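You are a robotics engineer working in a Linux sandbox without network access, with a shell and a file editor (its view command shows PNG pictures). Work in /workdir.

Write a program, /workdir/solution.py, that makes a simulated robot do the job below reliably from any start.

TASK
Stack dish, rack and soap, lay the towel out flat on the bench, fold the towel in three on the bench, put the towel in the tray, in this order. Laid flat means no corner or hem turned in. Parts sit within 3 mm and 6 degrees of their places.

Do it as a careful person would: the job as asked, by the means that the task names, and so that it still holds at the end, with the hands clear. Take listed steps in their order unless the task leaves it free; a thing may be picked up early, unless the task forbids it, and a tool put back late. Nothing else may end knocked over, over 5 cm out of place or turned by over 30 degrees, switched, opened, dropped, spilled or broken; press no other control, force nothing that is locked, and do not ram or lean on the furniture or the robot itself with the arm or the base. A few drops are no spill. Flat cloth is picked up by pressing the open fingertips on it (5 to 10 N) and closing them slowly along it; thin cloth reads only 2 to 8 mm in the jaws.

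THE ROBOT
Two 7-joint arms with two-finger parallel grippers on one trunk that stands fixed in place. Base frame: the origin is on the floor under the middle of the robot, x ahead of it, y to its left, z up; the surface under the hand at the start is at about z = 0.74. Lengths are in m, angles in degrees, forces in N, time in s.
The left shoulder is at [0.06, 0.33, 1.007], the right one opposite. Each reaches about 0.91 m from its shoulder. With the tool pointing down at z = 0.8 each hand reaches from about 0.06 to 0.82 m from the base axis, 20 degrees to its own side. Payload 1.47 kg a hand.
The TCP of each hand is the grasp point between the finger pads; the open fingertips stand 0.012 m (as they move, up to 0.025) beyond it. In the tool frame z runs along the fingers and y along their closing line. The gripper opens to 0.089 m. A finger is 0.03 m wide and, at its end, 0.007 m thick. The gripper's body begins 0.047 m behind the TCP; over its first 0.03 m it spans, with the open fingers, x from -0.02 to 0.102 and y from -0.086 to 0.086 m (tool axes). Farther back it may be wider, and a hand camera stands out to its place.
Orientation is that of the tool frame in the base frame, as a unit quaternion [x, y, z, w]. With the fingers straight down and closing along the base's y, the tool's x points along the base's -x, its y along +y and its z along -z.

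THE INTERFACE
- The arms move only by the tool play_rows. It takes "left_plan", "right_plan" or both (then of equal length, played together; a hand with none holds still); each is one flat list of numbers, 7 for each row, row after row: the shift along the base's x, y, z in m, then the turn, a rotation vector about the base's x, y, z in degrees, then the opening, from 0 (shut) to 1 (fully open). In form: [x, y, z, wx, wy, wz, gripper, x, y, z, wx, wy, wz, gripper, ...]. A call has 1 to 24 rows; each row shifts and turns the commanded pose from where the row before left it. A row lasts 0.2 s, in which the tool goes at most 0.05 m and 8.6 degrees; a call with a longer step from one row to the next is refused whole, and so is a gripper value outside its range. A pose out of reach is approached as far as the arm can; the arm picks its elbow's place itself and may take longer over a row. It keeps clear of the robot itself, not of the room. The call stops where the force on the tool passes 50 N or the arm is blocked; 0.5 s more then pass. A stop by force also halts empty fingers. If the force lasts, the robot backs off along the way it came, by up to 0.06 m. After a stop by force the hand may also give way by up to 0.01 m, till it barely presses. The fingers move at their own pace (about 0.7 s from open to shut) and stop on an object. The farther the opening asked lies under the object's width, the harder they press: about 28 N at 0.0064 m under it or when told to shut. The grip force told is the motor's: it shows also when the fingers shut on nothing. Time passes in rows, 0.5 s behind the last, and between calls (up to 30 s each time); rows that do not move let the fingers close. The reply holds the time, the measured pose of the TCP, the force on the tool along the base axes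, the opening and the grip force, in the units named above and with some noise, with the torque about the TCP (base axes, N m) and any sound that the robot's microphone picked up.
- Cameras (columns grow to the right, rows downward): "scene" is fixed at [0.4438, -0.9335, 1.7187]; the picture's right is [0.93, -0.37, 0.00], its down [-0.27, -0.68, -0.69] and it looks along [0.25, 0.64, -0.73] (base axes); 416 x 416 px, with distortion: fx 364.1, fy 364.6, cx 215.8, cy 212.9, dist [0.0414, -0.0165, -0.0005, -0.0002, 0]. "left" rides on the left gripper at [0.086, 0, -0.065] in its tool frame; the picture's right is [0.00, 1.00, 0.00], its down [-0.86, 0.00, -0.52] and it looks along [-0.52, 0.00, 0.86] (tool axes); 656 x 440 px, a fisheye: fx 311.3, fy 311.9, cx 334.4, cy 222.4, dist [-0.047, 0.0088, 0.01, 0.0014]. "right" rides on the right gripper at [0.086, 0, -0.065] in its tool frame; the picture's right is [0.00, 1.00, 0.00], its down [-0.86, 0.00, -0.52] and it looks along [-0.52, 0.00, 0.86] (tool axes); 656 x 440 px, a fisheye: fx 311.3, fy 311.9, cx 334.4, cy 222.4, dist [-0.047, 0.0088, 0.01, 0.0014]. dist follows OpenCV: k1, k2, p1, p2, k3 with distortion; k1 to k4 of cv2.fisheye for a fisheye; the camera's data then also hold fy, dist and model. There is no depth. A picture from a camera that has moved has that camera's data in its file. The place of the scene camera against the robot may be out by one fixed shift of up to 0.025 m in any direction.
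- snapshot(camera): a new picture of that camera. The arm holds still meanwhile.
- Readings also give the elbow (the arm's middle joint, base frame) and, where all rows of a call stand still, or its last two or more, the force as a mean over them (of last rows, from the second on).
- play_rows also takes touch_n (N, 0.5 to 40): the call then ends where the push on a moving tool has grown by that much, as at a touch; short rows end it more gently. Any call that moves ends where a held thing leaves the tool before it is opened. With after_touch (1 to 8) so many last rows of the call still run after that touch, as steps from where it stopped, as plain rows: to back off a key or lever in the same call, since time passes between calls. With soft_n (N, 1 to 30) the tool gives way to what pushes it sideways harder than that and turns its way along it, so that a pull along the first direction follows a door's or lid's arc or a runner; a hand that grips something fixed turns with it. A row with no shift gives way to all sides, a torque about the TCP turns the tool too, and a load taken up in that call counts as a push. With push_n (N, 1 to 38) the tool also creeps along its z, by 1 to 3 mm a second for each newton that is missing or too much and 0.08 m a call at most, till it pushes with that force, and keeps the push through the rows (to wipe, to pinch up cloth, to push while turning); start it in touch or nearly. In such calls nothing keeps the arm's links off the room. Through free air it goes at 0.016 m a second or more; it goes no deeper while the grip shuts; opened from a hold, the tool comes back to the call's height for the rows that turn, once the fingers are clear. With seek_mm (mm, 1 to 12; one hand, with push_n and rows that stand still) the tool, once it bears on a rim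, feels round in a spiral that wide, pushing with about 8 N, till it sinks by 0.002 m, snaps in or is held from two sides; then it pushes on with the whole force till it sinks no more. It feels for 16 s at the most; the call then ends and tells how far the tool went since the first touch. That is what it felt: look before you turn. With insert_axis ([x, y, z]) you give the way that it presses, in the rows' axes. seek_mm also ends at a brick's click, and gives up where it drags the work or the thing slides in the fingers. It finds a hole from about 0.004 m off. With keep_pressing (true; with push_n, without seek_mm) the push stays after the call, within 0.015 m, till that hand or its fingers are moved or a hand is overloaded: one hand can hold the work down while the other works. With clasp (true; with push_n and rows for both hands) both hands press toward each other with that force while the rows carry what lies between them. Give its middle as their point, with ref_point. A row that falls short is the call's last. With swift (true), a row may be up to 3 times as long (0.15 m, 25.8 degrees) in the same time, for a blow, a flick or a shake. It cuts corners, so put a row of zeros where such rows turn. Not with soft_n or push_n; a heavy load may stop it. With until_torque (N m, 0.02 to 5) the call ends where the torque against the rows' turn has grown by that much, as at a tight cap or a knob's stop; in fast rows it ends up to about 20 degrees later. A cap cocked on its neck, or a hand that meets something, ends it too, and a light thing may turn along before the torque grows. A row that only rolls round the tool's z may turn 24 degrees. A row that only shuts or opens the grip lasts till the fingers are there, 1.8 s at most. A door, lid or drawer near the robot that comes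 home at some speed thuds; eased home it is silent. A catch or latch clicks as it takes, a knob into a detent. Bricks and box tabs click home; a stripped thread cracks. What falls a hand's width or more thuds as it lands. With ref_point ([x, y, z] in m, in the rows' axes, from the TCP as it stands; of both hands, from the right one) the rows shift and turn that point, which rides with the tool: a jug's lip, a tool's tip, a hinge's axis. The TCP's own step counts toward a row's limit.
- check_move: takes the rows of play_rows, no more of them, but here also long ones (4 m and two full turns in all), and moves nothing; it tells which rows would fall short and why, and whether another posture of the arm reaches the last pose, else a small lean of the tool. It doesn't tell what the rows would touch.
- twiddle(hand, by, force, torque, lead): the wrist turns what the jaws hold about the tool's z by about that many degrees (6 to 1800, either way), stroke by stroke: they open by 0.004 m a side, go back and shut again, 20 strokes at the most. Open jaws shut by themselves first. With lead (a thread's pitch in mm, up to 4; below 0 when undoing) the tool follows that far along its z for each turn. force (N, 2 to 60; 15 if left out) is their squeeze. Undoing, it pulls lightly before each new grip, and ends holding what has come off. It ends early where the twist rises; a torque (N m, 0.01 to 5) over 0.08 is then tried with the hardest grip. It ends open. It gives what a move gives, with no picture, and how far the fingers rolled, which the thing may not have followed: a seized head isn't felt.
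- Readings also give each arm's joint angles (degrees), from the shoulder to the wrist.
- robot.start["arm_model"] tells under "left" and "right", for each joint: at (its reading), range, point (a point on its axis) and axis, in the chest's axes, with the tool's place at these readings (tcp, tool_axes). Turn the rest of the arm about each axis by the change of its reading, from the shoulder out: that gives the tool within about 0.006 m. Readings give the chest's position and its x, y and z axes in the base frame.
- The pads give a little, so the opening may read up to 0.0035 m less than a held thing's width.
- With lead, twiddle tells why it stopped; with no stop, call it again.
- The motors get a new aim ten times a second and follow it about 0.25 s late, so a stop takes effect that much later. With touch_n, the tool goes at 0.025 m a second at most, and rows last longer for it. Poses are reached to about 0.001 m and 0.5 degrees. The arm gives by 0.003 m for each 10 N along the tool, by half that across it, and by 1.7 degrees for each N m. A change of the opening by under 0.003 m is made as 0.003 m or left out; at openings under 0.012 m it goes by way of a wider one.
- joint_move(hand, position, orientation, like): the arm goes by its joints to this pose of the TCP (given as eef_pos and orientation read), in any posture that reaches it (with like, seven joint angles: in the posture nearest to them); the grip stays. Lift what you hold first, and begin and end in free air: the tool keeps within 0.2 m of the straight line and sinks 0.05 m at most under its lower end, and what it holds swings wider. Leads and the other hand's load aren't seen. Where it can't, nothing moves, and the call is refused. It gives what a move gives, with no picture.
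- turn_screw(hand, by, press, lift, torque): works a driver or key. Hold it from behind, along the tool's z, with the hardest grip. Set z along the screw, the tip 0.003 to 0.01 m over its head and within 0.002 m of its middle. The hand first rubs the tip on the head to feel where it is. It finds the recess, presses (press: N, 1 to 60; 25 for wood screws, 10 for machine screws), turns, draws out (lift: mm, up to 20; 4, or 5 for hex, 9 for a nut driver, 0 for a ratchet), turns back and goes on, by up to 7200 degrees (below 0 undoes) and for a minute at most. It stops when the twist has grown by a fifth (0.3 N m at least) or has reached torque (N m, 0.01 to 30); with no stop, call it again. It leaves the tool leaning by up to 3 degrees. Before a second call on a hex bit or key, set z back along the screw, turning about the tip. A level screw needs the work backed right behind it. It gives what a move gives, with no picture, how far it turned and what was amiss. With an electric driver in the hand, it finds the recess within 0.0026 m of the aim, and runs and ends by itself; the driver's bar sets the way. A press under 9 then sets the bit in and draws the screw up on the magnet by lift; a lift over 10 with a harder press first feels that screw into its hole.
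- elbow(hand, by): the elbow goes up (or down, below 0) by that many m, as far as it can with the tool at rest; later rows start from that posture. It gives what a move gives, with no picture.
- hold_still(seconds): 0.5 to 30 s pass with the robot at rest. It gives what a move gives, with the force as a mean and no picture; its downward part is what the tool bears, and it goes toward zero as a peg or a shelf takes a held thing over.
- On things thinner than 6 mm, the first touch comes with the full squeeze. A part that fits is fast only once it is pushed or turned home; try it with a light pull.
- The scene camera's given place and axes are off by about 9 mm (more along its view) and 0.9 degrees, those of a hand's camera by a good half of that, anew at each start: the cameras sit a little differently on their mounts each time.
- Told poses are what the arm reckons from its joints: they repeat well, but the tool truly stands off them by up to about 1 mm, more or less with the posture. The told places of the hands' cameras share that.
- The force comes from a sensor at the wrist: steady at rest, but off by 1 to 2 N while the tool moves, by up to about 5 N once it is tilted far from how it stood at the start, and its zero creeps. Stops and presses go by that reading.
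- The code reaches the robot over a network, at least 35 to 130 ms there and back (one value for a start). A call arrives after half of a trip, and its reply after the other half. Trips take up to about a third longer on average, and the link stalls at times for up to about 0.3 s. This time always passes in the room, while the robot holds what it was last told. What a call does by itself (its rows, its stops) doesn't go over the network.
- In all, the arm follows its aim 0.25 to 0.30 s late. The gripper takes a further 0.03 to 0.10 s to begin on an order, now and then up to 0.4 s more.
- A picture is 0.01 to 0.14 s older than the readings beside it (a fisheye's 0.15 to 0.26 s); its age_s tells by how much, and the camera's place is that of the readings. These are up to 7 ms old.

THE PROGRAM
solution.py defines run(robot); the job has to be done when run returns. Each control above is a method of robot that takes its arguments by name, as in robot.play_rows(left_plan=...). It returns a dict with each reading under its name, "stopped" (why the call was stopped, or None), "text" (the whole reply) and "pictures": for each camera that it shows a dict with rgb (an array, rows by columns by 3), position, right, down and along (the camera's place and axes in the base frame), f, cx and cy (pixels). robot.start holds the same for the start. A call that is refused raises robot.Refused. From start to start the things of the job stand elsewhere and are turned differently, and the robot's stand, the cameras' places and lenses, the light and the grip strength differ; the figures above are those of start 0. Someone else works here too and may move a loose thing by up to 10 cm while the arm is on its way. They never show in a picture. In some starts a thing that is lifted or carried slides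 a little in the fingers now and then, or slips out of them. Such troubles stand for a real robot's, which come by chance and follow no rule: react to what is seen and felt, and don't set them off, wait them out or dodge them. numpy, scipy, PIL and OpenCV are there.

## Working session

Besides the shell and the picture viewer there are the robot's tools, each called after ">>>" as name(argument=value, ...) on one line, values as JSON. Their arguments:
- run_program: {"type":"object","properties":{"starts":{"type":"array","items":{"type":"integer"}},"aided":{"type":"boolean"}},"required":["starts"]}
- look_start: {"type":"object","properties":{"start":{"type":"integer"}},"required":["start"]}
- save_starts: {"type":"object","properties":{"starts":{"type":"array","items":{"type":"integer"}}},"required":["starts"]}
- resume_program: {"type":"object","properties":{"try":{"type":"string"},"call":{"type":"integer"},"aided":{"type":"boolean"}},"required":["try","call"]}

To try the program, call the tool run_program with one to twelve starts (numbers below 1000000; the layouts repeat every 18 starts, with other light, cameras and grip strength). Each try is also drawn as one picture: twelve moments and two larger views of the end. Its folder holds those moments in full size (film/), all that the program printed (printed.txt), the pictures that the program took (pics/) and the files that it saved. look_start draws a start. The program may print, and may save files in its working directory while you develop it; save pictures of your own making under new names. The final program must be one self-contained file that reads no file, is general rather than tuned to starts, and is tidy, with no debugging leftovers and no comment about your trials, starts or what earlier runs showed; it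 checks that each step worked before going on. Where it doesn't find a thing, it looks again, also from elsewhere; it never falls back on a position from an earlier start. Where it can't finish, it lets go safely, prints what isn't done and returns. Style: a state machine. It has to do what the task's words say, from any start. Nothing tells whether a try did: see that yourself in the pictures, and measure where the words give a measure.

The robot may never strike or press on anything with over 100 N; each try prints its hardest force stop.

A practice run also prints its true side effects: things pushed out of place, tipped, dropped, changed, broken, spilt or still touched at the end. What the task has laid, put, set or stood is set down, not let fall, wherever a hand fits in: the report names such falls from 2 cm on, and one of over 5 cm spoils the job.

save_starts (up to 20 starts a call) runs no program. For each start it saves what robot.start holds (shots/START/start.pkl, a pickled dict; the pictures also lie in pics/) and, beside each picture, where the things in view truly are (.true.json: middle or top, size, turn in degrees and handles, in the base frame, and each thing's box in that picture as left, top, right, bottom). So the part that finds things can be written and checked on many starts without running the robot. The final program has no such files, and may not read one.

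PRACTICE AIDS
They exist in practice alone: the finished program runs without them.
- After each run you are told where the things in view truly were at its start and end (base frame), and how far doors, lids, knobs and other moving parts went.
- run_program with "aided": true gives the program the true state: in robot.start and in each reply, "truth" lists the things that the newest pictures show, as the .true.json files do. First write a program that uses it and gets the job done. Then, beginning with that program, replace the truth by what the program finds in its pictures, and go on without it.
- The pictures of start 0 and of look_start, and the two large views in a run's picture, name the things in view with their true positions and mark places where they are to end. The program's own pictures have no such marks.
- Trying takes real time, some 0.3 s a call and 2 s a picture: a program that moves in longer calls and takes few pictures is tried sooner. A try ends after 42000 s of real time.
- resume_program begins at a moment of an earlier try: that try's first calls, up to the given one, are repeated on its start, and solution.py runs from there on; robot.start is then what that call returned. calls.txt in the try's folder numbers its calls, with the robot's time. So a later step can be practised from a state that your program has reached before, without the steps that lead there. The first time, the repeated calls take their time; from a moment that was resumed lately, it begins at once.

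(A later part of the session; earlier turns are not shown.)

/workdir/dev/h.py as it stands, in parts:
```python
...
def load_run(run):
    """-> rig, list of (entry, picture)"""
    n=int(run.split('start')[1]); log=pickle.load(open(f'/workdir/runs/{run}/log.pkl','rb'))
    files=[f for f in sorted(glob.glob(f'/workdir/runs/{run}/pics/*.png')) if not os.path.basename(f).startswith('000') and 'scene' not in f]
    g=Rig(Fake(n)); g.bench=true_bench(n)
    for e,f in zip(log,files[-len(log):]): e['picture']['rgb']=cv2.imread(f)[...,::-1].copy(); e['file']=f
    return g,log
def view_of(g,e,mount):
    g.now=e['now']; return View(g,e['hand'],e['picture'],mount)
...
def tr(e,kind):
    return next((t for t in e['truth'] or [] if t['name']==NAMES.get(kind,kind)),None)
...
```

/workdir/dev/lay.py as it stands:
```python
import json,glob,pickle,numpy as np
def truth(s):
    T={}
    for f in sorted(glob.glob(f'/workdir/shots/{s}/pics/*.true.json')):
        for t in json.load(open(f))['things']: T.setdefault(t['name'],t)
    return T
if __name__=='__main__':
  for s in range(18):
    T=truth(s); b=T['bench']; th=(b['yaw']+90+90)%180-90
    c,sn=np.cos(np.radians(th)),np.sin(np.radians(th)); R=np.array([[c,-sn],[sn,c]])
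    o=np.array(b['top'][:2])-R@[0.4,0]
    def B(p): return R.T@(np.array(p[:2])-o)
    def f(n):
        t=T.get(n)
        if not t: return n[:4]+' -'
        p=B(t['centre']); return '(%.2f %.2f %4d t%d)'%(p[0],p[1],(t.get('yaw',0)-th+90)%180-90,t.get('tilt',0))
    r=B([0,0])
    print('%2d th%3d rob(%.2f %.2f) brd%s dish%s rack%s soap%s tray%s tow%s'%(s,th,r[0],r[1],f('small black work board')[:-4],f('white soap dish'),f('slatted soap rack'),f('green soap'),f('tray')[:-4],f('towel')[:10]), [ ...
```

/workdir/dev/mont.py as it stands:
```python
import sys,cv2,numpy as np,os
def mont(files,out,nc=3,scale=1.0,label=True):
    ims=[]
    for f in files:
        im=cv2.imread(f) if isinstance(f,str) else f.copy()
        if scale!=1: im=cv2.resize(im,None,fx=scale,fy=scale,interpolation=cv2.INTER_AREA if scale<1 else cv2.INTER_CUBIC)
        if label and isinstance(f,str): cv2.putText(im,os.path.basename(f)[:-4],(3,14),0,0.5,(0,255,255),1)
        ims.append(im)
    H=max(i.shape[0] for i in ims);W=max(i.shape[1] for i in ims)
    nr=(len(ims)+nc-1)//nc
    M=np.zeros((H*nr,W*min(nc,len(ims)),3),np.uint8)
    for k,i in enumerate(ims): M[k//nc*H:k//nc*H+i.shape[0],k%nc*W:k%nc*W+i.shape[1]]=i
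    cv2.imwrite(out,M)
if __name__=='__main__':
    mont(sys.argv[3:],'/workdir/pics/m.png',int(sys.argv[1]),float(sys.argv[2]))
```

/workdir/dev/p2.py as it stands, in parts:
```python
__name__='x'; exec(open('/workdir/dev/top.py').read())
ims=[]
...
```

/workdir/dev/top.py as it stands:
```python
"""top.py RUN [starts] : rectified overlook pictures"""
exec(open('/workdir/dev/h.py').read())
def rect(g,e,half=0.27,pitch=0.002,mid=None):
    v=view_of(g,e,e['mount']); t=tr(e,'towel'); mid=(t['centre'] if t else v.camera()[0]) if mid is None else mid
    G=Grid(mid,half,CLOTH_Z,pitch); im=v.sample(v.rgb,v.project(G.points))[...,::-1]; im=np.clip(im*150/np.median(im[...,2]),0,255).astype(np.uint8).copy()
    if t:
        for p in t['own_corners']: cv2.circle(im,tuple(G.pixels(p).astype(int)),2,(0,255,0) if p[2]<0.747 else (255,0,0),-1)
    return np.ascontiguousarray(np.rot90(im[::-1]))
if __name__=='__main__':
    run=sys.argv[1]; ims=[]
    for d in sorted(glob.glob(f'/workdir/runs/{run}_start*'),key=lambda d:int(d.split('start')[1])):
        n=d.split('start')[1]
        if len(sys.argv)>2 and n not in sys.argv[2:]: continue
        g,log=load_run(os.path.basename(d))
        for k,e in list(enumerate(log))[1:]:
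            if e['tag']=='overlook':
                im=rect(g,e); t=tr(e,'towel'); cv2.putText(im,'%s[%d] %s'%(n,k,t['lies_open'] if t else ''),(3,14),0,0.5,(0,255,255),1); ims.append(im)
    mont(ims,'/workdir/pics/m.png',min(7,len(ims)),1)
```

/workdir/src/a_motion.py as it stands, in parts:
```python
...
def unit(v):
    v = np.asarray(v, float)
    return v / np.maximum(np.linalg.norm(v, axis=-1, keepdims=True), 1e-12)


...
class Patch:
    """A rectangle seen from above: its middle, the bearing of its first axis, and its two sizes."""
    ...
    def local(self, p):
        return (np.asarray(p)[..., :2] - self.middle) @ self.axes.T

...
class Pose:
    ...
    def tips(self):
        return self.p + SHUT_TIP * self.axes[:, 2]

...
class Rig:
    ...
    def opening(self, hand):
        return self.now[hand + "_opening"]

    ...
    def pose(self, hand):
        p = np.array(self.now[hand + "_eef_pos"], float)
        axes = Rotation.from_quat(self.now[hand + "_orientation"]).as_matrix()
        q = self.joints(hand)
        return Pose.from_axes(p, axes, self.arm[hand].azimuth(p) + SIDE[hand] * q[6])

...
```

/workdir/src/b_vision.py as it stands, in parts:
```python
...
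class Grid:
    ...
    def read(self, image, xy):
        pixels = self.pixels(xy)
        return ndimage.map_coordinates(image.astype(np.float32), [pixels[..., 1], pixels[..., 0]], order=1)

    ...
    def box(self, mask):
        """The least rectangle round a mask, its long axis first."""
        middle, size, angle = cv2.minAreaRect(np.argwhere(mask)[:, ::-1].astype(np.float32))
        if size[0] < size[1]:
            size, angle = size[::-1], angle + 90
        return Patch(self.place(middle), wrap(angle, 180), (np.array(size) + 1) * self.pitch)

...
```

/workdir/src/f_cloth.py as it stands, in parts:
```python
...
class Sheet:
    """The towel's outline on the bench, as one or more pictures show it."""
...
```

View /workdir/pics/m.png

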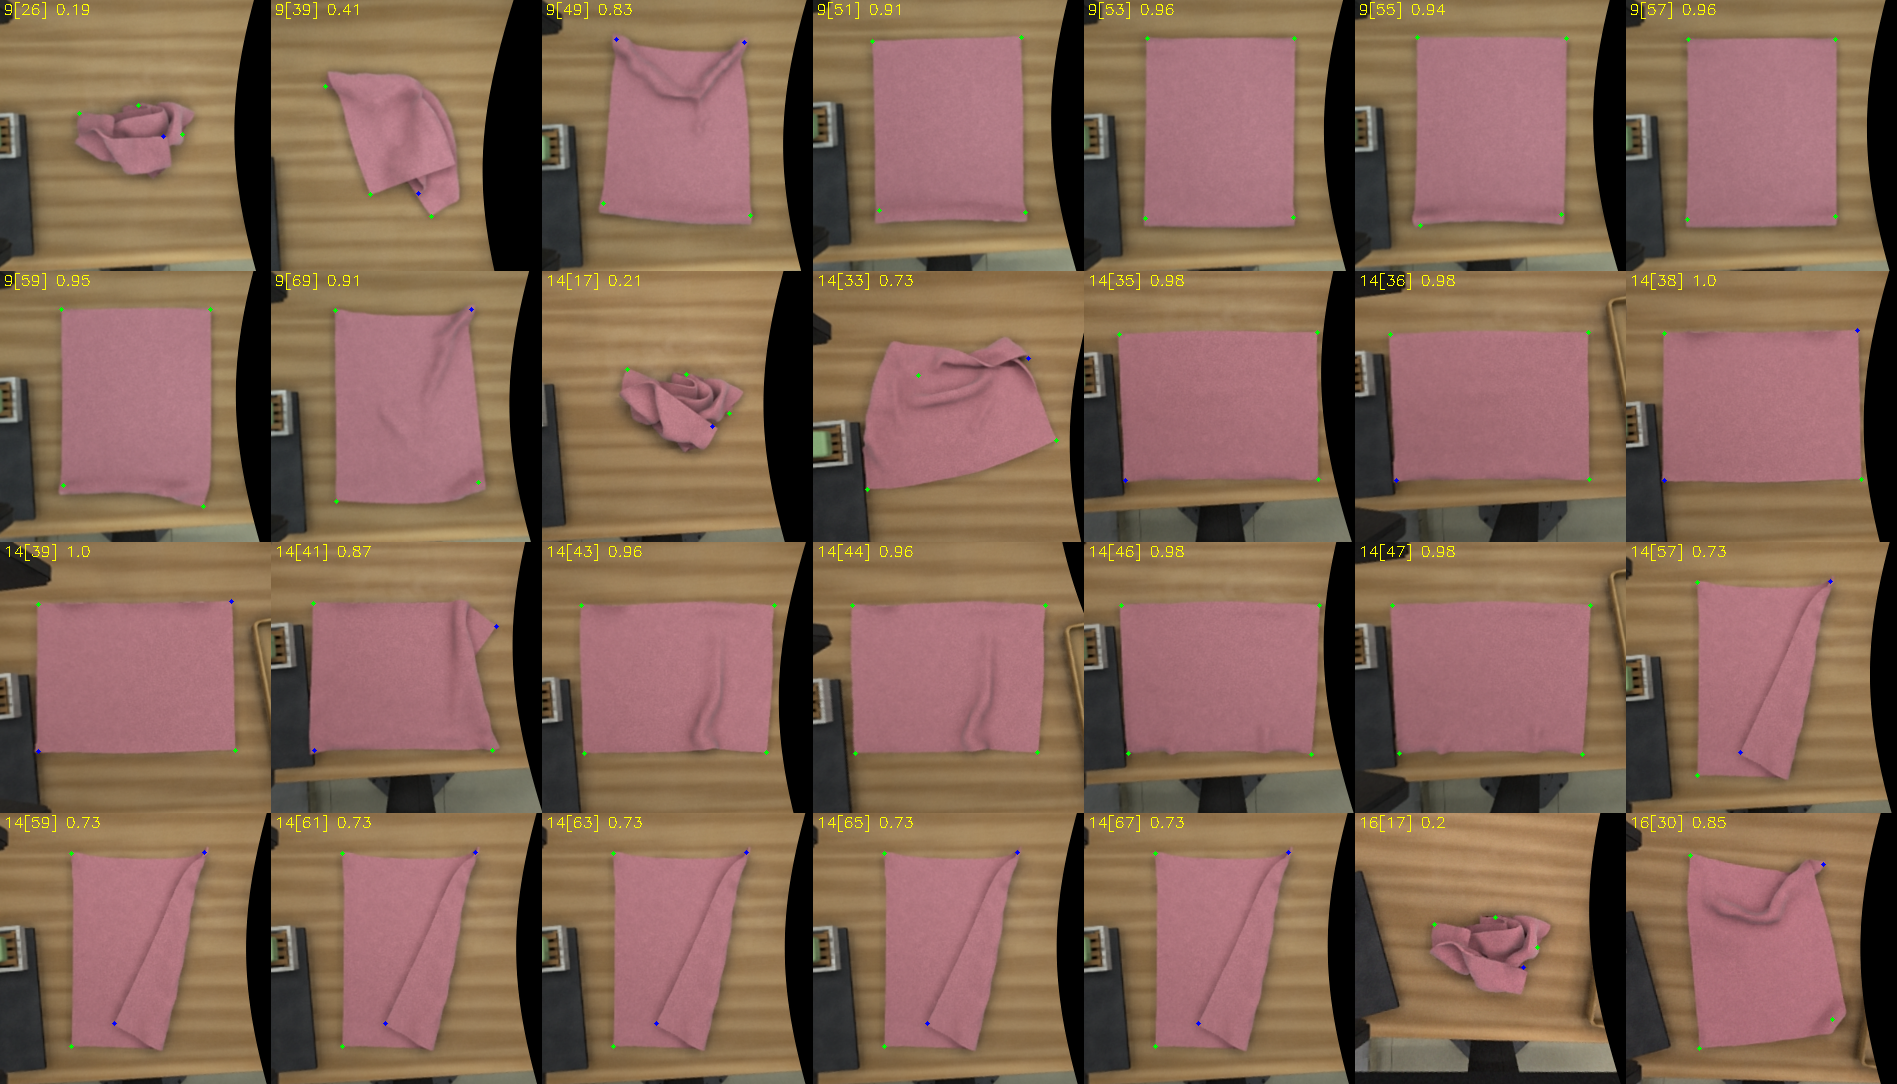

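```bash
cd /workdir; cat > dev/q1.py <<'E'
exec(open('/workdir/dev/top.py').read().split("if __name__")[0])
ims=[]
for n in (1,2,3,7,11,13,15,16):
    g,log=load_run(f'026_start{n}')
    ov=[e for e in log if e['tag']=='overlook']
    for e in ov[-2:]:
        im=rect(g,e,0.22,0.002); cv2.putText(im,str(n),(3,14),0,0.5,(0,255,255),1); ims.append(im)
    t=tr(ov[-1],'towel'); y=next(t for t in ov[-1]['truth'] if 'tray' in t['name']); T=Patch(y['centre'],y['yaw'],y['size'][:2])
    print(n,T.middle,T.angle,T.size,'corners',(T.local(np.array(t['own_corners']))*1000).round().astype(int).tolist(),[round(c[2],3) for c in t['own_corners']],t['top_z'])
    print('   ',[l.strip()[5:] for l in open(f'runs/026_start{n}/debug.txt') if l.startswith('TRAY')][-3:])
mont(ims,'/workdir/pics/m.png',8,1)
g,log=load_run('026_start14'); a=cv2.imread('/workdir/pics/m.png'); b=cv2.imread(log[58]['file']); b=cv2.copyMakeBorder(b,0,0,0,a.shape[1]-b.shape[1],0)
g2,l2=load_run('026_start2'); e=[e for e in l2 if e['tag']=='lay'][-1]; b[:,660:660+656]=cv2.imread(e['file'])
cv2.imwrite('/workdir/pics/m.png',np.vstack([a,b]))
E
python3 dev/q1.py; cat src/b_vision.py
```

```text
# ---------------------------------------------------------------- pictures

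UNSEEN, WOOD, PINK, GREEN, WHITE, GREY, DARK = range(7)
TINTS = {WOOD: (0.0, 0.0), PINK: (0.15, 0.38), GREEN: (-0.41, 0.02), GREY: (-0.21, 0.30)}
BENCH_SIZE = (0.8, 1.2)
TRAY_SIZE, TRAY_WALL = (0.365, 0.215), 0.008


class View:
    """A hand camera's picture. Colours are taken relative to the bench's wood, which undoes any cast."""

    def __init__(self, rig, hand, picture, mount):
        self.hand, self.picture, self.mount = hand, picture, mount
        self.rgb = np.asarray(picture["rgb"], np.float32)
        self.seen = self.unhidden(rig)
        logs = np.log(cv2.GaussianBlur(self.rgb, (0, 0), 1.0) + 4.0)
        colour = np.dstack([logs[..., 0] - logs[..., 1], logs[..., 2] - logs[..., 1], logs[..., 1]])
        warm = self.seen & (colour[..., 2] > 3.7) & (colour[..., 0] > 0.03) & (colour[..., 1] < -0.17)
        if warm.sum() < 2000:
            raise Trouble("the bench is not in the picture")
        self.colour = colour - np.median(colour[warm], axis=0)

    def camera(self, mount=None):
        """The camera's place and axes, with the correction (shift, turn) of its mount."""
        mount = self.mount if mount is None else mount
        axes = np.array([self.picture[k] for k in ("right", "down", "along")], float)
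        return self.picture["position"] + mount[:3] @ axes, Rotation.from_rotvec(mount[3:]).as_matrix() @ axes

    def project(self, points, mount=None):
        place, axes = self.camera(mount)
        p, pic = (points - place) @ axes.T, self.picture
        off = np.maximum(np.hypot(p[..., 0], p[..., 1]), 1e-9)
        angle = np.minimum(np.arctan2(off, p[..., 2]), 1.5)
        scale = angle * np.polyval(np.r_[pic["dist"][::-1], 1.0], angle ** 2) / off
        return np.stack([pic["cx"] + pic["f"] * scale * p[..., 0], pic["cy"] + pic["fy"] * scale * p[..., 1]], -1)

    def unhidden(self, rig):
        """The pixels inside the lens's circle that neither the own gripper nor the other arm covers."""
        seen = np.zeros(self.rgb.shape[:2], np.uint8)
        cv2.circle(seen, (int(self.picture["cx"]), int(self.picture["cy"])), int(1.0 * self.picture["f"]), 1, -1)
        tool, half = rig.pose(self.hand), rig.opening(self.hand) / 2
        tip = tip_reach(2 * half) + 0.001
        boxes = [((-0.017, 0.017), (half - 0.002, half + 0.011), (tip - 0.035, tip)),
                 ((-0.018, 0.018), (half - 0.002, half + 0.024), (tip - 0.065, tip - 0.035)),
                 ((-0.022, 0.022), (half * 0.6, half + 0.04), (-0.1, tip - 0.055)),
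                 ((-0.04, 0.04), (0.0, 0.06), (-0.1, -0.052))]
        for box, side in itertools.product(boxes, (1, -1)):
            corners = np.array(list(itertools.product(*box))) * [1, side, 1]
            pairs = np.array([(a + b) / 2 for a, b in itertools.combinations_with_replacement(corners, 2)])
            pixels = self.project(tool.p + pairs @ tool.axes.T)
            cv2.fillConvexPoly(seen, cv2.convexHull(pixels.astype(np.int32)), 0)
        other = OTHER[self.hand]
        shell = unit([p for p in itertools.product((-1, 0, 1), repeat=3) if any(p)])
        place, axes = self.camera()
        for ball, radius in zip(rig.arm[other].balls(rig.joints(other)), Arm.RADII + 0.012):
            if (ball - place) @ axes[2] > radius:
                cv2.fillConvexPoly(seen, cv2.convexHull(self.project(ball + radius * shell).astype(np.int32)), 0)
        return cv2.erode(seen, np.ones((7, 7), np.uint8), borderValue=0) > 0

    def sample(self, image, pixels):
        """The picture's values at pixels that are given in rows and columns."""
        return cv2.remap(image.astype(np.float32), pixels.astype(np.float32), None, cv2.INTER_LINEAR)

    def classes(self, points):
        """What is seen at these points of the room."""
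        pixels = self.project(points)
        colour = self.sample(self.colour, pixels)
        nearest = np.argmin([length(colour[..., :2] - tint) for tint in TINTS.values()], axis=0)
        found = np.array(list(TINTS))[nearest]
        found[(found == GREY) & (colour[..., 2] > 0.14)] = WHITE
        found[(found == GREY) & (colour[..., 2] < -0.5)] = DARK
        found[self.sample(self.seen, pixels) < 0.99] = UNSEEN
        return found


class Grid:
    """Points on a level plane, laid out like a picture's pixels."""

    def __init__(self, middle, half, z, pitch):
        self.pitch = pitch
        self.low = np.asarray(middle[:2], float) - half
        steps = np.arange(int(2 * half / pitch) + 1) * pitch
        self.points = at(self.low + np.stack(np.meshgrid(steps, steps), -1), z)

    def place(self, pixels):
        return self.low + np.asarray(pixels, float) * self.pitch

    def pixels(self, xy):
        return (np.asarray(xy)[..., :2] - self.low) / self.pitch

    def read(self, image, xy):
        pixels = self.pixels(xy)
        return ndimage.map_coordinates(image.astype(np.float32), [pixels[..., 1], pixels[..., 0]], order=1)

    def blobs(self, mask, least_area):
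        """The connected parts of a mask, the largest first."""
        labels, count = ndimage.label(mask)
        areas = np.bincount(labels.ravel(), minlength=count + 1)[1:] * self.pitch ** 2
        return [labels == k + 1 for k in np.argsort(-areas) if areas[k] >= least_area]

    def box(self, mask):
        """The least rectangle round a mask, its long axis first."""
        middle, size, angle = cv2.minAreaRect(np.argwhere(mask)[:, ::-1].astype(np.float32))
        if size[0] < size[1]:
            size, angle = size[::-1], angle + 90
        return Patch(self.place(middle), wrap(angle, 180), (np.array(size) + 1) * self.pitch)

    def match(self, evidence, size, angles, profile):
        """The rectangle of this size that fits the evidence best, and how well.

        The profile tells what the evidence counts for, by its distance outside the rectangle's edge.
        """
        reach = int((length(size) / 2 + max(profile)) / self.pitch) + 1
        offsets = np.stack(np.meshgrid(*[np.arange(-reach, reach + 1) * self.pitch] * 2), -1)

        def fit(angle):
            kernel = np.interp(Patch((0, 0), angle, size).gap(offsets), list(profile), list(profile.values()))
            score = cv2.filter2D(evidence.astype(np.float32), -1, kernel, borderType=cv2.BORDER_CONSTANT)
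            _, top, _, where = cv2.minMaxLoc(score)
            return top * self.pitch ** 2, angle, where

        rough = max(map(fit, angles))[1]
        score, angle, where = max(map(fit, rough + (angles[1] - angles[0]) * np.linspace(-0.8, 0.8, 9)))
        return Patch(self.place(where), angle, size), score


def find_bench(views):
    """The bench's top, its first axis pointing away from the robot."""
    grid = Grid((0.7, 0.0), 1.0, BENCH_Z, 0.006)
    evidence = 0.0
    for view in views:
        found = view.classes(grid.points)
        evidence = evidence + np.where(found == WOOD, 1.0, np.where(found == UNSEEN, 0.0, -0.5))
    return grid.match(evidence, BENCH_SIZE, np.arange(-45.0, 46.0, 3.0), {-0.004: 1, 0.004: -1, 0.06: -1, 0.064: 0})[0]


def find_tray(view, bench):
    """The tray, by the band of shade along its walls, or None."""
    grid = Grid(view.camera()[0], 0.6, BENCH_Z + 0.012, 0.004)
    wood = (view.classes(grid.points) == WOOD) & (bench.gap(grid.points) < 0.03)
    bright = view.sample(view.colour[..., 2], view.project(grid.points)) * wood
    around = cv2.GaussianBlur(bright, (0, 0), 7) / (cv2.GaussianBlur(wood.astype(np.float32), (0, 0), 7) + 1e-3)
    shade = np.clip((around - bright - 0.08) / 0.12, 0.0, 1.0) * wood
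    tray, score = grid.match(shade, TRAY_SIZE, bench.angle + np.arange(-90.0, 90.0, 3.0),
                             {-0.04: 0, -0.03: -0.5, -0.02: 0, -0.006: 1, 0.008: 0})
    return tray if score > 0.0056 else None


def find_clutter(views, bench, known):
    """Rectangles round whatever else stands on the bench."""
    grid = Grid(bench.middle, 0.7, BENCH_Z, 0.005)
    found = np.array([view.classes(grid.points) for view in views])
    strange = (found != UNSEEN).any(0) & ~np.isin(found, (WOOD, PINK)).any(0) & (bench.gap(grid.points) < -0.03)
    for patch in known:
        strange &= patch.gap(grid.points) > 0.03
    return [grid.box(blob) for blob in grid.blobs(ndimage.binary_opening(strange, iterations=2), 0.003)]Traceback (most recent call last):
  File "/workdir/dev/q1.py", line 8, in <module>
    t=tr(ov[-1],'towel'); y=next(t for t in ov[-1]['truth'] if 'tray' in t['name']); T=Patch(y['centre'],y['yaw'],y['size'][:2])
                                                                                             ~^^^^^^^^^^
KeyError: 'centre'
```

View /workdir/pics/m.png

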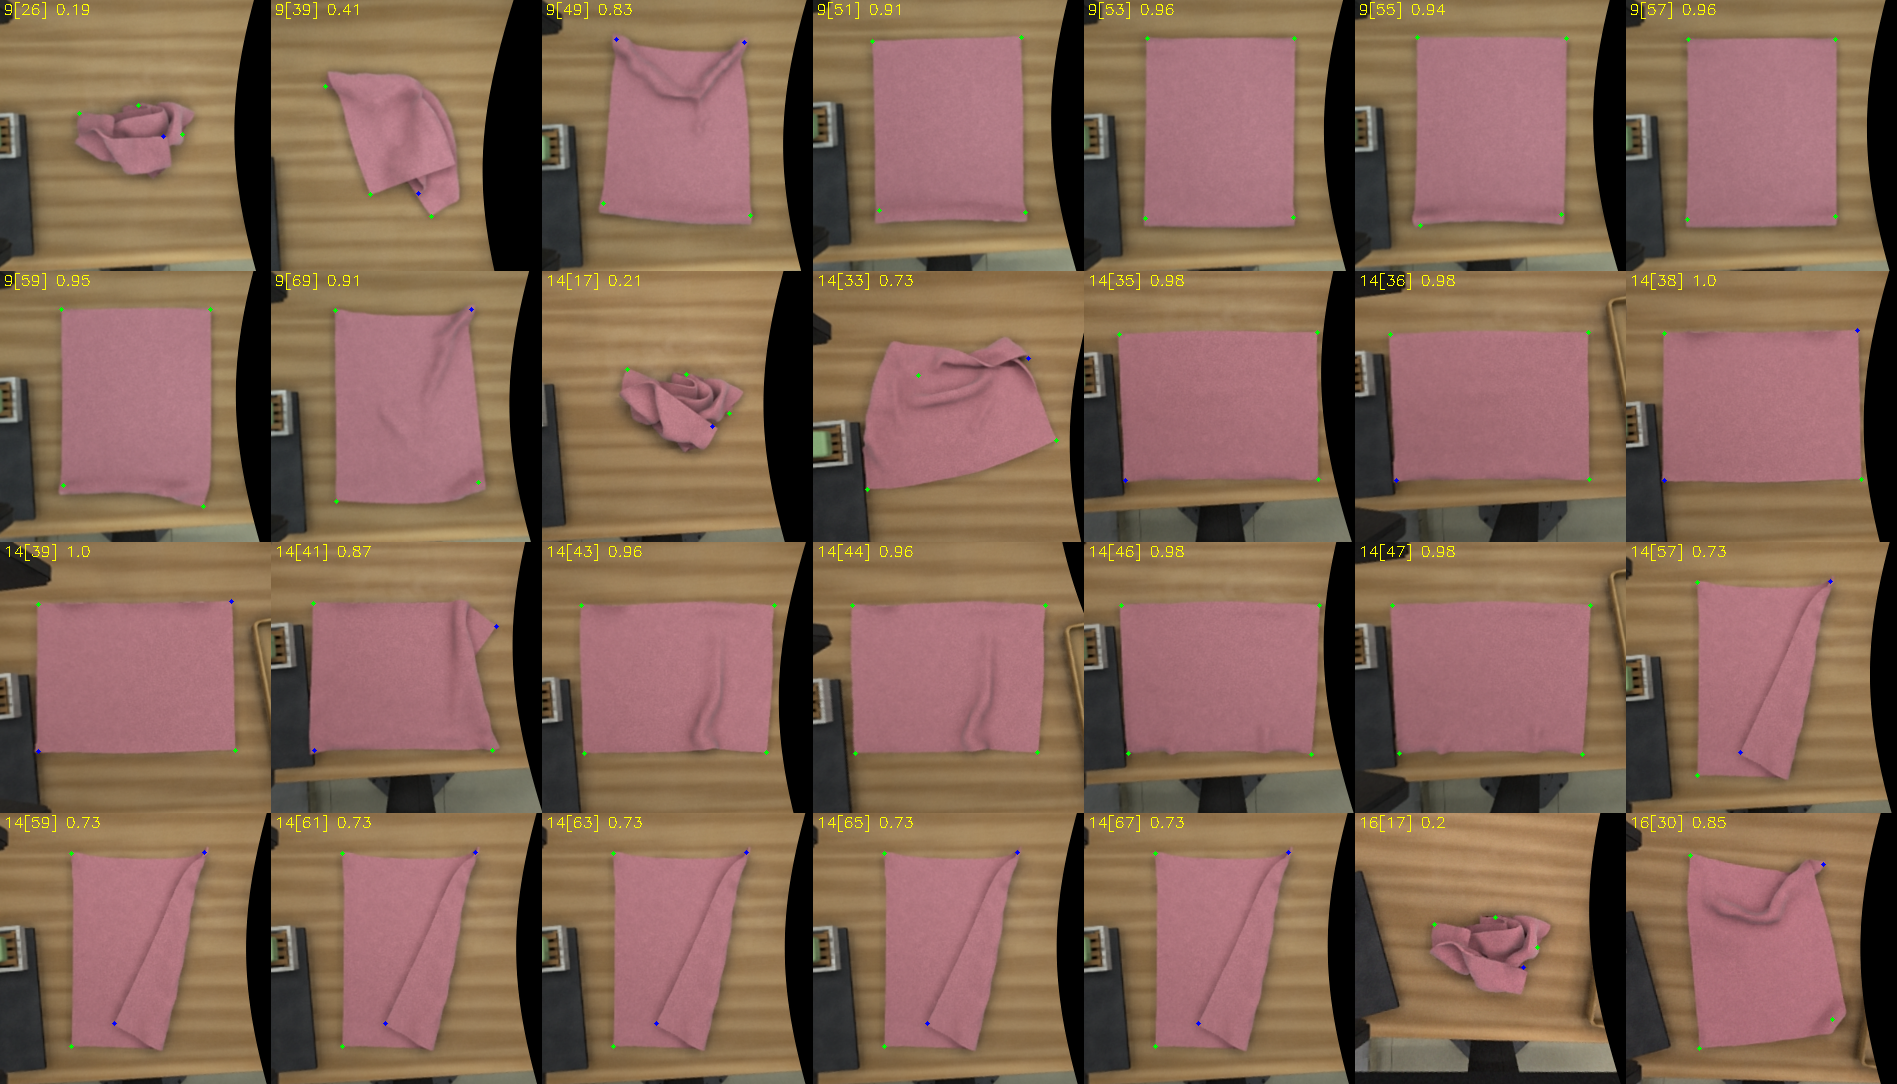

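```bash
cd /workdir; sed -i "s/Patch(y\['centre'\]/Patch(y['top']/" dev/q1.py; python3 dev/q1.py
```

```text
1 [ 0.487 -0.32 ] -95.0 [0.2  0.35] corners [[69, 128], [45, -164], [-66, -154], [-42, 133]] [0.757, 0.767, 0.769, 0.77] 0.777
    ['None', 'patch[ 0.478  -0.3209] a-4.2 [0.365 0.215]', 'patch[ 0.4825 -0.3293] a-4.8 [0.365 0.215]']
2 [ 0.637 -0.241] -76.0 [0.2  0.35] corners [[92, -134], [49, 152], [-54, 134], [-2, -148]] [0.774, 0.771, 0.762, 0.769] 0.783
    ['None', 'patch[ 0.6414 -0.252 ] a16.2 [0.365 0.215]', 'patch[ 0.6393 -0.2329] a14.4 [0.365 0.215]']
3 [0.718 0.084] -71.0 [0.2  0.35] corners [[-47, 148], [-58, -140], [48, -143], [31, 116]] [0.762, 0.76, 0.757, 0.773] 0.782
    ['patch[0.7157 0.0875] a18.0 [0.365 0.215]', 'None', 'patch[0.7193 0.0822] a19.2 [0.365 0.215]']
7 [ 0.482 -0.408] -89.0 [0.2  0.35] corners [[-47, -155], [-53, 138], [65, 139], [58, -153]] [0.762, 0.769, 0.759, 0.757] 0.772
    ['None', 'patch[ 0.4813 -0.4157] a0.6 [0.365 0.215]', 'patch[ 0.489  -0.3989] a0.6 [0.365 0.215]']
11 [ 0.535 -0.367] -94.0 [0.2  0.35] corners [[69, 133], [10, -154], [-88, -128], [-35, 150]] [0.759, 0.762, 0.759, 0.769] 0.776
    ['None', 'patch[ 0.5328 -0.3655] a-5.4 [0.365 0.215]', 'patch[ 0.5375 -0.3736] a-4.8 [0.365 0.215]']
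13 [ 0.596 -0.314] -89.0 [0.2  0.35] corners [[70, 145], [28, -142], [-87, -132], [-41, 150]] [0.765, 0.77, 0.757, 0.761] 0.773
    ['None', 'patch[ 0.6026 -0.3235] a0.6 [0.365 0.215]', 'patch[ 0.6029 -0.3278] a0.6 [0.365 0.215]']
15 [ 0.443 -0.53 ] -103.0 [0.2  0.35] corners [[57, 139], [11, -148], [-91, -131], [-41, 150]] [0.764, 0.764, 0.759, 0.77] 0.778
    ['None', 'patch[ 0.4465 -0.5282] a-12.6 [0.365 0.215]', 'patch[ 0.4356 -0.525 ] a-12.6 [0.365 0.215]']
16 [ 0.475 -0.307] -99.0 [0.2  0.35] corners [[69, 148], [6, -138], [-94, -118], [-27, 163]] [0.764, 0.762, 0.762, 0.765] 0.776
    ['None', 'patch[ 0.4891 -0.306 ] a-12.0 [0.365 0.215]', 'patch[ 0.4852 -0.3153] a-10.2 [0.365 0.215]']
```

View /workdir/pics/m.png

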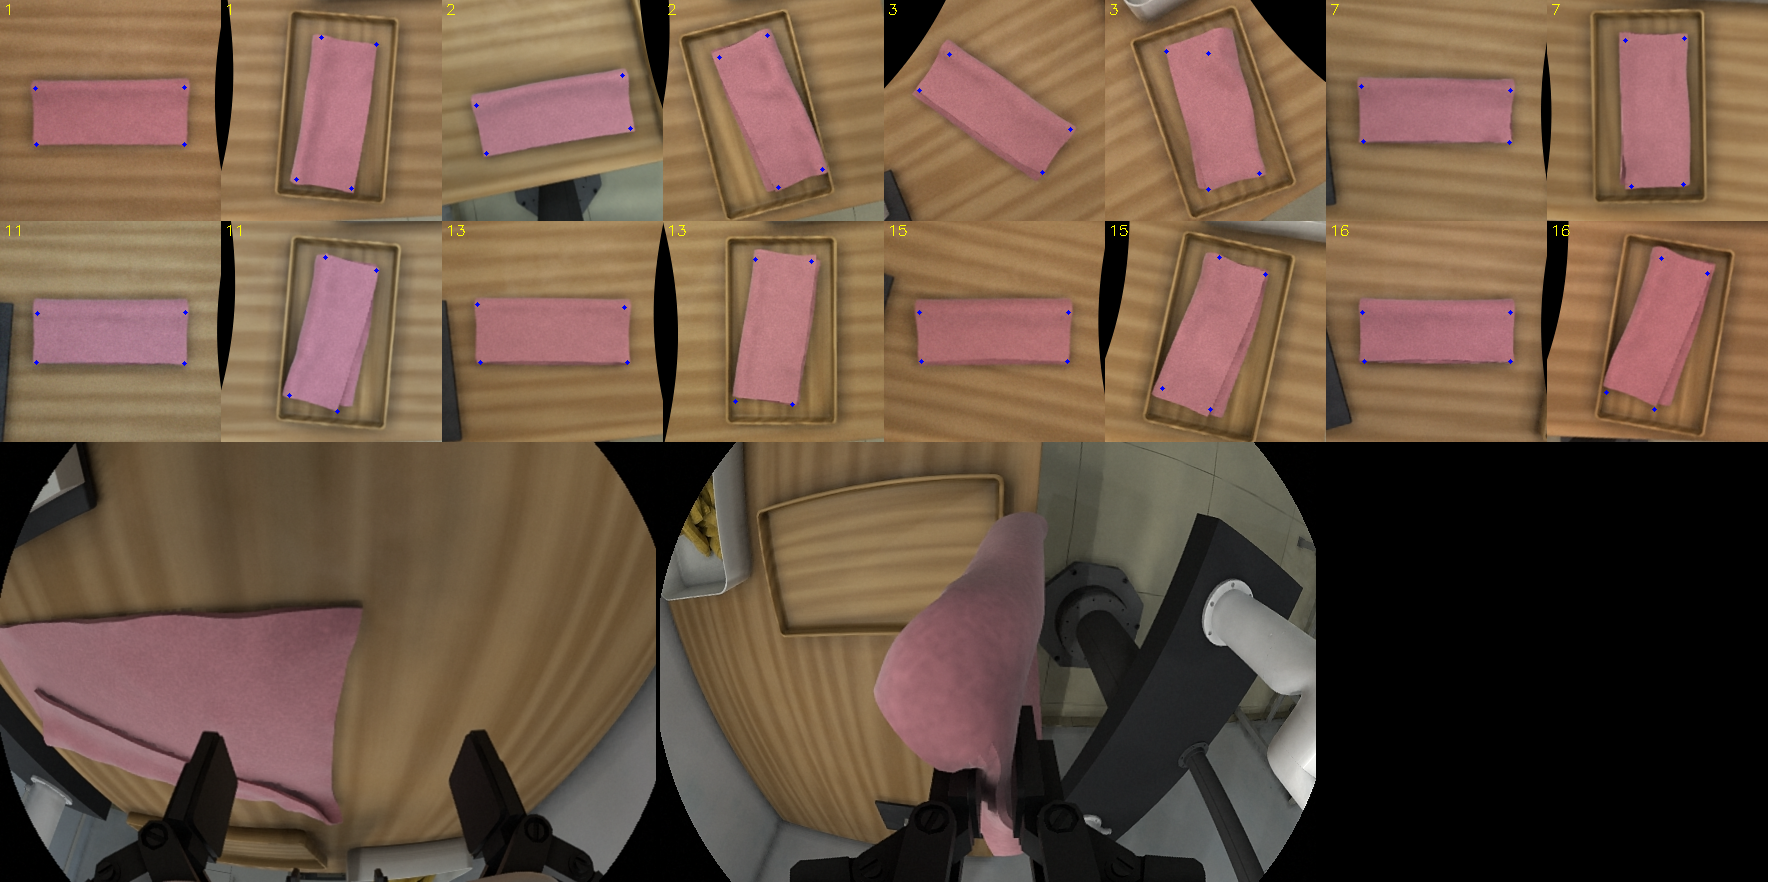

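```bash
cd /workdir; cat > dev/q2.py <<'E'
exec(open('/workdir/dev/top.py').read().split("if __name__")[0])
ims=[]
for n in (1,2,3,7,11,13,15,16):
    g,log=load_run(f'026_start{n}')
    for tag in ('take','lay'):
        e=[e for e in log if e['tag']==tag][-1]; h=e['hand']; g.now=e['now']; P=g.pose(h); t=tr(e,'towel')
        F=Patch(P.p,P.yaw,(0,0)); c=np.array(t['own_corners'])
        print(n,tag,h[0],'yaw %.0f'%P.yaw,P.lean.round(),'op',g.opening(h),(np.c_[F.local(c),c[:,2]-P.p[2]]*1000).round().astype(int).tolist())
    ims.append(cv2.imread(e['file'])[40:,160:520])
mont(ims,'/workdir/pics/m.png',8,0.6)
E
python3 dev/q2.py; sed -n '/^class Pose/,/^class Arm/p' src/a_motion.py; sed -n '/^class Rig/,$p' src/a_motion.py
```

```text
1 take r yaw -0 [-0. 12.] op 0.0887 [[-64, 2, -88], [-63, 297, -80], [47, 299, -78], [50, 3, -79]]
1 lay r yaw 85 [-0. -0.] op 0.0104 [[-60, -10, 6], [-47, 36, -279], [57, 35, -278], [32, -19, 2]]
2 take r yaw 10 [  2. -12.] op 0.0888 [[49, -296, -77], [40, 1, -78], [-59, -2, -81], [-58, -295, -80]]
2 lay r yaw -74 [0. 0.] op 0.0112 [[48, -40, -271], [24, 15, 5], [-54, 1, 2], [-15, -32, -278]]
3 take l yaw -35 [7. 9.] op 0.0888 [[-52, 293, -80], [-46, -1, -75], [57, 3, -82], [42, 285, -76]]
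3 lay l yaw -72 [ 41. -10.] op 0.0112 [[-12, 48, -268], [-33, -13, -29], [49, -16, 7], [70, 56, -260]]
7 take r yaw 0 [ -0. -12.] op 0.0888 [[-65, -294, -80], [-62, -2, -74], [48, 2, -78], [39, -295, -76]]
7 lay r yaw -89 [-0.  0.] op 0.0104 [[-81, -39, -271], [-52, 21, -2], [44, 10, 2], [34, -32, -283]]
11 take r yaw -0 [-0. 12.] op 0.0889 [[-61, -2, -80], [-60, 293, -77], [39, 291, -86], [40, -5, -81]]
11 lay r yaw 84 [0. 0.] op 0.0117 [[-53, -14, 4], [-45, 39, -273], [53, 39, -268], [22, -23, 0]]
13 take r yaw 0 [-0. 12.] op 0.0887 [[-62, -3, -79], [-60, 291, -79], [55, 297, -85], [49, 3, -78]]
13 lay r yaw 91 [0. 0.] op 0.0112 [[-53, -18, -1], [-20, 37, -275], [61, 58, -273], [37, -12, -5]]
15 take r yaw 0 [-0. 12.] op 0.0887 [[-58, 3, -82], [-58, 294, -83], [41, 298, -77], [38, -1, -78]]
15 lay r yaw 77 [ 0. -0.] op 0.0108 [[-53, -5, 3], [-29, 21, -279], [49, 40, -275], [25, -14, 5]]
16 take r yaw -0 [-0. 12.] op 0.0888 [[-59, -1, -74], [-59, 292, -74], [37, 296, -85], [37, -1, -85]]
16 lay r yaw 80 [-0.  0.] op 0.0108 [[-55, -11, 4], [-38, 30, -275], [51, 43, -273], [18, -17, 0]]
class Pose:
    """A TCP pose: place, yaw of the tool's x (not wrapped), and the fingers' lean from straight down.

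    The lean is a level vector that points where the fingers do and is as long as the angle in degrees.
    """

    def __init__(self, p, yaw=0.0, lean=(0.0, 0.0)):
        self.p = np.array(p, float)
        self.yaw = float(yaw)
        self.lean = np.array(lean, float)
        tilt = Rotation.from_rotvec([self.lean[1], -self.lean[0], 0.0], degrees=True).as_matrix()
        self.axes = tilt @ turn_z(self.yaw) @ np.diag([1.0, -1.0, -1.0])

    @staticmethod
    def from_axes(p, axes, near_yaw):
        z = axes[:, 2]
        lean = unit(z[:2]) * np.degrees(np.arctan2(np.hypot(z[0], z[1]), -z[2]))
        upright = Rotation.from_rotvec([-lean[1], lean[0], 0.0], degrees=True).as_matrix() @ axes
        return Pose(p, near_yaw + wrap(bearing(upright[:, 0]) - near_yaw), lean)

    def moved_to(self, p):
        return Pose(p, self.yaw, self.lean)

    def raised(self, dz):
        return self.moved_to(self.p + [0.0, 0.0, dz])

    def backed(self, distance):
        return self.moved_to(self.p - distance * self.axes[:, 2])

    def tips(self):
        return self.p + SHUT_TIP * self.axes[:, 2]

    def toward(self, other, s):
        return Pose(self.p + s * (other.p - self.p), self.yaw + s * (other.yaw - self.yaw),
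                    self.lean + s * (other.lean - self.lean))


def in_step(paths, step=0.04, turn=8.0, gentle=False):
    """Cuts each hand's path into the same number of short pieces; `gentle` starts and ends slowly."""
    longest = max(len(path) for path in paths.values())
    paths = {h: path + path[-1:] * (max(longest, 2) - len(path)) for h, path in paths.items()}
    legs = np.max([[max(length(b.p - a.p) / step, (abs(b.yaw - a.yaw) + length(b.lean - a.lean)) / turn, 1e-6)
                    for a, b in zip(path, path[1:])] for path in paths.values()], axis=0)
    marks = np.r_[0.0, np.cumsum(legs)]
    pace = np.ones(int(np.ceil(marks[-1])))
    if gentle:
        pace = np.r_[0.25, 0.5, 0.75, pace[3:], 0.75, 0.5, 0.25]
    times = np.r_[0.0, np.cumsum(pace)] * marks[-1] / pace.sum()
    leg = np.minimum(np.searchsorted(marks, times, side="right") - 1, len(legs) - 1)
    return {h: [path[k].toward(path[k + 1], (t - marks[k]) / legs[k]) for k, t in zip(leg, times)]
            for h, path in paths.items()}


# ---------------------------------------------------------------- arms

class Arm:
class Rig:
    """Moves the two arms along poses, clear of the room, and keeps the newest readings."""

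    SHELF_FROM, SHELF_Z = 0.03, 1.37

    def __init__(self, robot):
        self.robot = robot
        self.now = start = robot.start
        self.bench = None
        self.arm = {h: Arm(start["arm_model"][h], np.array(start["chest position"]), start["chest axes"], SIDE[h])
                    for h in HANDS}
        self.grip = {h: 0.0 if start[h + "_finger_force"] > 3 else min(1.0, self.opening(h) / FULL_OPENING)
                     for h in HANDS}

    def opening(self, hand):
        return self.now[hand + "_opening"]

    def wrench(self, hand):
        return np.array([self.now[hand + "_contact_force"], self.now[hand + "_wrist_torque"]], float)

    def joints(self, hand):
        return np.array(self.now[hand + "_joint angles"], float)

    def pose(self, hand):
        p = np.array(self.now[hand + "_eef_pos"], float)
        axes = Rotation.from_quat(self.now[hand + "_orientation"]).as_matrix()
        q = self.joints(hand)
        return Pose.from_axes(p, axes, self.arm[hand].azimuth(p) + SIDE[hand] * q[6])

    def easy_yaw(self, hand, p, yaw, period=180.0, bias=0.0):
        """Of the yaws that do the same job, the one that turns the wrist least."""
        rest = self.arm[hand].azimuth(p) + bias
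        return rest + wrap(yaw - rest, period)

    def room_gap(self, points):
        """How far points are from the shelf over the bench, and from the walls behind it and to its left."""
        ahead, aside = np.moveaxis(self.bench.local(points), -1, 0)
        shelf = length(np.maximum(np.stack([self.SHELF_FROM - ahead, self.SHELF_Z - points[..., 2]], -1), 0))
        return np.minimum(shelf, np.minimum(self.bench.size[0] / 2 - ahead, self.bench.size[1] / 2 - aside))

    def spare(self, hand, tips, lean):
        """How much room the arm has left with its shut fingertips at these points, leaning by these vectors."""
        arm, angle = self.arm[hand], np.radians(length(lean))
        z = at(unit(lean) * np.sin(angle)[..., None], -np.cos(angle))
        p = tips - SHUT_TIP * z
        wrist = p - arm.TOOL_LENGTH * z
        cramped = length((wrist - arm.shoulder)[..., :2]) - 0.2
        return np.minimum(np.minimum(arm.slack(p, z), cramped), self.room_gap(wrist) - 0.13)

    def reaching(self, hand, xy, height, yaw, way=None, most=65.0, room=0.0):
        """The pose with the shut fingertips this high over xy. It leans as it must: outward, or along `way`."""
        tips, out = at(xy, BENCH_Z + height), heading(self.arm[hand].azimuth(xy))
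        if way is not None:
            out = np.asarray(way) * np.sign(np.dot(way, out))
        leans = np.arange(0.0, min(most, 38 + 150 * height) + 0.1, 2.5)[:, None] * out
        lean = leans[np.argmax(np.minimum(self.spare(hand, tips, leans), room))]
        return Pose(tips, yaw, lean).backed(SHUT_TIP)

    def above(self, hand, dz, pose=None):
        """A pose (by default the hand's own) raised, and drawn in as far as the arm's reach asks."""
        arm, pose = self.arm[hand], (pose or self.pose(hand)).raised(dz)
        short = min(arm.slack(pose.p, pose.axes[:, 2]), 0.0)
        return pose.moved_to(pose.p + at(short * heading(arm.azimuth(pose.p)), 0.0))

    def margin(self, hand, q, other=None):
        """The least gap that postures leave to the room, the own base, the joints' limits and the other arm."""
        arm = self.arm[hand]
        balls = arm.balls(q)
        floor = balls[..., 2] - BENCH_Z - arm.HEADROOM
        gap = (np.minimum(self.room_gap(balls), floor) - arm.RADII).min(-1)
        column = at(arm.shoulder, 0.0) + np.minimum(balls[..., 4:, :], arm.shoulder + 0.05) * [0, 0, 1]
        gap = np.minimum(gap, (length(balls[..., 4:, :] - column) - arm.RADII[4:]).min(-1) - 0.055)
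        gap = np.minimum(gap, 0.004 * np.minimum(q - arm.limits[:, 0], arm.limits[:, 1] - q).min(-1))
        if other is not None:
            theirs = self.arm[OTHER[hand]].balls(other)
            apart = length(balls[..., :, None, :] - theirs[..., None, :, :]) - arm.RADII[:, None] - arm.RADII
            gap = np.minimum(gap, apart.min((-1, -2)) + 0.015)
        return gap

    def best_posture(self, hand, path, other=None):
        """The posture to begin a path in, with the gap that the arm then keeps all the way."""
        arm = self.arm[hand]
        poses = in_step({hand: path}, 0.05, 12.0)[hand]
        if min(arm.slack(pose.p, pose.axes[:, 2]) for pose in poses) < -0.008:
            return None, -1.0
        choices = arm.swivels(arm.easy_posture(path[0]), path[0])
        gaps = self.margin(hand, arm.track(choices, poses), other).min(0)
        best = np.argmax(np.minimum(gaps, 0.06) - 0.001 * np.abs(np.arange(len(choices)) - len(choices) // 2))
        return choices[best], gaps[best]

    def pick(self, hand, plans, other=None):
        """Of (path, anything) pairs in their order of preference, the first that leaves the arm room."""
        best = (SAFE_GAP, None)
        for plan in plans:
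            gap = self.best_posture(hand, plan[0], other)[1]
            if gap >= 0.04:
                return plan
            if gap > best[0]:
                best = (gap, plan)
        if best[1] is None:
            raise Trouble(f"the {hand} arm finds no way")
        return best[1]

    def play(self, rows, **options):
        """Plays rows given per hand, in as many calls as they need; tells why they were stopped."""
        count = len(next(iter(rows.values())))
        for part in np.array_split(np.arange(count), -(-count // 24)):
            plans = {h + "_plan": [float(v) for v in np.asarray(r)[part].ravel()] for h, r in rows.items()}
            self.now = self.robot.play_rows(**plans, **options)
            for hand, r in rows.items():
                self.grip[hand] = float(r[part[-1]][6])
            if self.now["stopped"]:
                return self.now["stopped"]
        return None

    def follow(self, paths, step=0.04, turn=8.0, grips=None, gentle=False, settle=0, **options):
        """Moves the hands in step through their poses. Without `touch_n`, a stop on the way is trouble."""
        def pieces():
            return in_step({h: [self.pose(h)] + (p if isinstance(p, list) else [p]) for h, p in paths.items()},
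                           step, turn, gentle)

        for hand, poses in pieces().items():
            self.make_room(hand, poses)
        rows = {}
        for hand, poses in pieces().items():
            grip = (grips or {}).get(hand, self.grip[hand])
            poses = poses + poses[-1:] * settle
            rows[hand] = [np.r_[b.p - a.p, Rotation.from_matrix(b.axes @ a.axes.T).as_rotvec(degrees=True), grip]
                          for a, b in zip(poses, poses[1:])]
        stopped = self.play(rows, **options)
        if stopped and "touch_n" not in options:
            raise Trouble("a move was stopped: " + str(stopped))
        if not stopped and any(length(self.pose(h).p - poses[-1].p) > 0.02 for h, poses in pieces().items()):
            raise Trouble("a move fell short")
        return stopped

    def home_in(self, hand, pose, tolerance=0.0005):
        """Closes in on a pose by short moves till the readings agree with it."""
        for _ in range(4):
            now = self.pose(hand)
            if length((now.p - pose.p) * [1, 1, 0.3]) < tolerance and np.abs(now.axes - pose.axes).max() < tolerance / 0.08:
                return
            self.follow({hand: now.toward(pose, 0.6)}, step=0.02, settle=1)

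    def make_room(self, hand, poses):
        """Swings the elbow, with the tool at rest, if it would come too near the room or hang low on this path."""
        arm, q = self.arm[hand], self.joints(hand)
        enough, passed = min(SAFE_GAP, self.margin(hand, q) - 0.003), arm.track(q, poses)
        low = poses[0].p[2] < BENCH_Z + 0.1
        if self.margin(hand, passed).min() >= enough and (low or np.abs(passed[:, 2]).max() < 60):
            return
        choices = arm.swivels(q, poses[0])
        middle = len(choices) // 2
        here = self.margin(hand, choices)
        passed = arm.track(choices, poses)
        gaps, swung = self.margin(hand, passed).min(0), np.maximum(np.abs(passed[..., 2]).max(0), 40)
        for k in range(len(choices)):
            if here[min(k, middle):max(k, middle) + 1].min() < enough:
                gaps[k] = -1.0
        best = np.argmax(np.minimum(gaps, 0.05) - (gaps < enough) - 0.0002 * swung - 0.001 * np.abs(np.arange(len(choices)) - middle))
        if gaps[best] < enough:
            raise Trouble(f"the {hand} arm has no room for a move")
        for k in np.linspace(middle, best, 1 - (-abs(best - middle) // (1 if low else 3)))[1:]:
            if not self.move_joints(hand, poses[0], choices[int(round(k))]):
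                if self.margin(hand, arm.track(self.joints(hand), poses)).min() < enough:
                    raise Trouble(f"the {hand} elbow does not give way")
                return

    def move_joints(self, hand, pose, q):
        """Goes to a pose by the joints; tells whether the robot found a way."""
        try:
            self.now = self.robot.joint_move(
                hand=hand, position=[float(v) for v in pose.p], like=[float(v) for v in q],
                orientation=[float(v) for v in Rotation.from_matrix(pose.axes).as_quat()])
        except self.robot.Refused:
            return False
        if self.now["stopped"]:
            raise Trouble("a move was stopped: " + str(self.now["stopped"]))
        return True

    def go(self, hand, pose, then=(), grip=None, settle=0):
        """Takes a hand through free air to a pose, into a posture that suits the poses to come."""
        arm, q, start, other = self.arm[hand], self.joints(hand), self.pose(hand), self.joints(OTHER[hand])
        goal, gap = self.best_posture(hand, [pose, *then])
        if gap < SAFE_GAP:
            raise Trouble(f"the {hand} arm has no room at a pose")
        straight = arm.track(q, in_step({hand: [start, pose]})[hand])
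        onward = arm.track(straight[-1], in_step({hand: [pose, *then]})[hand])
        straight_gap = min(self.margin(hand, straight, other).min(), self.margin(hand, onward).min())
        if straight_gap < min(gap, 0.05) - 0.005 or np.abs(straight[-1] - goal).max() > 40:
            swing = np.linspace(q, goal, 25)
            low = arm.forward(swing)[0][:, 2].min() < min(start.p[2], pose.p[2], BENCH_Z + 0.15) - 0.015
            clear = self.margin(hand, swing, other).min() >= min(SAFE_GAP, self.margin(hand, q, other) - 0.003)
            if clear and not low and self.move_joints(hand, pose, goal):
                if grip is None and not settle:
                    return
                pose = Pose.from_axes(pose.p, pose.axes, self.pose(hand).yaw)
        self.follow({hand: pose}, grips=None if grip is None else {hand: grip}, settle=settle)

    def set_grip(self, grips, rows=1, **options):
        return self.play({h: [np.r_[np.zeros(6), self.grip[h] + (g - self.grip[h]) * (k + 1) / rows]
                              for k in range(rows)] for h, g in grips.items()}, **options)

    def wait(self, seconds):
        self.now = self.robot.hold_still(seconds=seconds)
```

```bash
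cd /workdir; cat > dev/q3.py <<'E'
exec(open('/workdir/dev/h.py').read())
import copy
for n in (0,1,2,3,5,7,9,11,13,14,15,16):
    g,log=load_run(f'026_start{n}'); out=[]
    for k,e in enumerate(log):
        t=tr(e,'towel')
        if e['tag']!='overlook' or not t or t['lies_open']<0.98: continue
        s=Sheet([view_of(g,e,e['mount'])],t['centre'],0.35)
        if s.cut_off.any(): continue
        a=sorted(round(x.spread) for x in s.tips(0.024))
        c=np.array(t['own_corners'])[:,:2]; s2=copy.copy(s); s2.mask=s.mask.copy()
        for p in c:
            d=unit(np.sign(s.box.local(p))@s.box.axes); s2.mask&=((s.grid.points[...,:2]-p)@d<-0.0105)
        b=sorted(round(x.spread) for x in s2.tips(0.024))
        out.append('%s|%s'%(a[3:5],b[:1]))
    print(n,*out)
E
python3 dev/q3.py
```

```text
0 [123]|[134]
1 [122]|[136] [124]|[143] [125]|[138]
2 [122]|[137] [121]|[136] [122]|[138]
3 [118]|[136] [116]|[134] [113]|[136] [122]|[137]
5 [121]|[134] [127]|[140]
7 [126]|[137] [120]|[140] [122]|[136]
9
11 [131]|[136] [131]|[135]
13 [124]|[135] [122]|[136] [123]|[136]
14 [122]|[135] [130]|[131]
15 [122]|[134] [125]|[141] [125]|[136] [126]|[143]
16 [119]|[141] [124]|[141]
```

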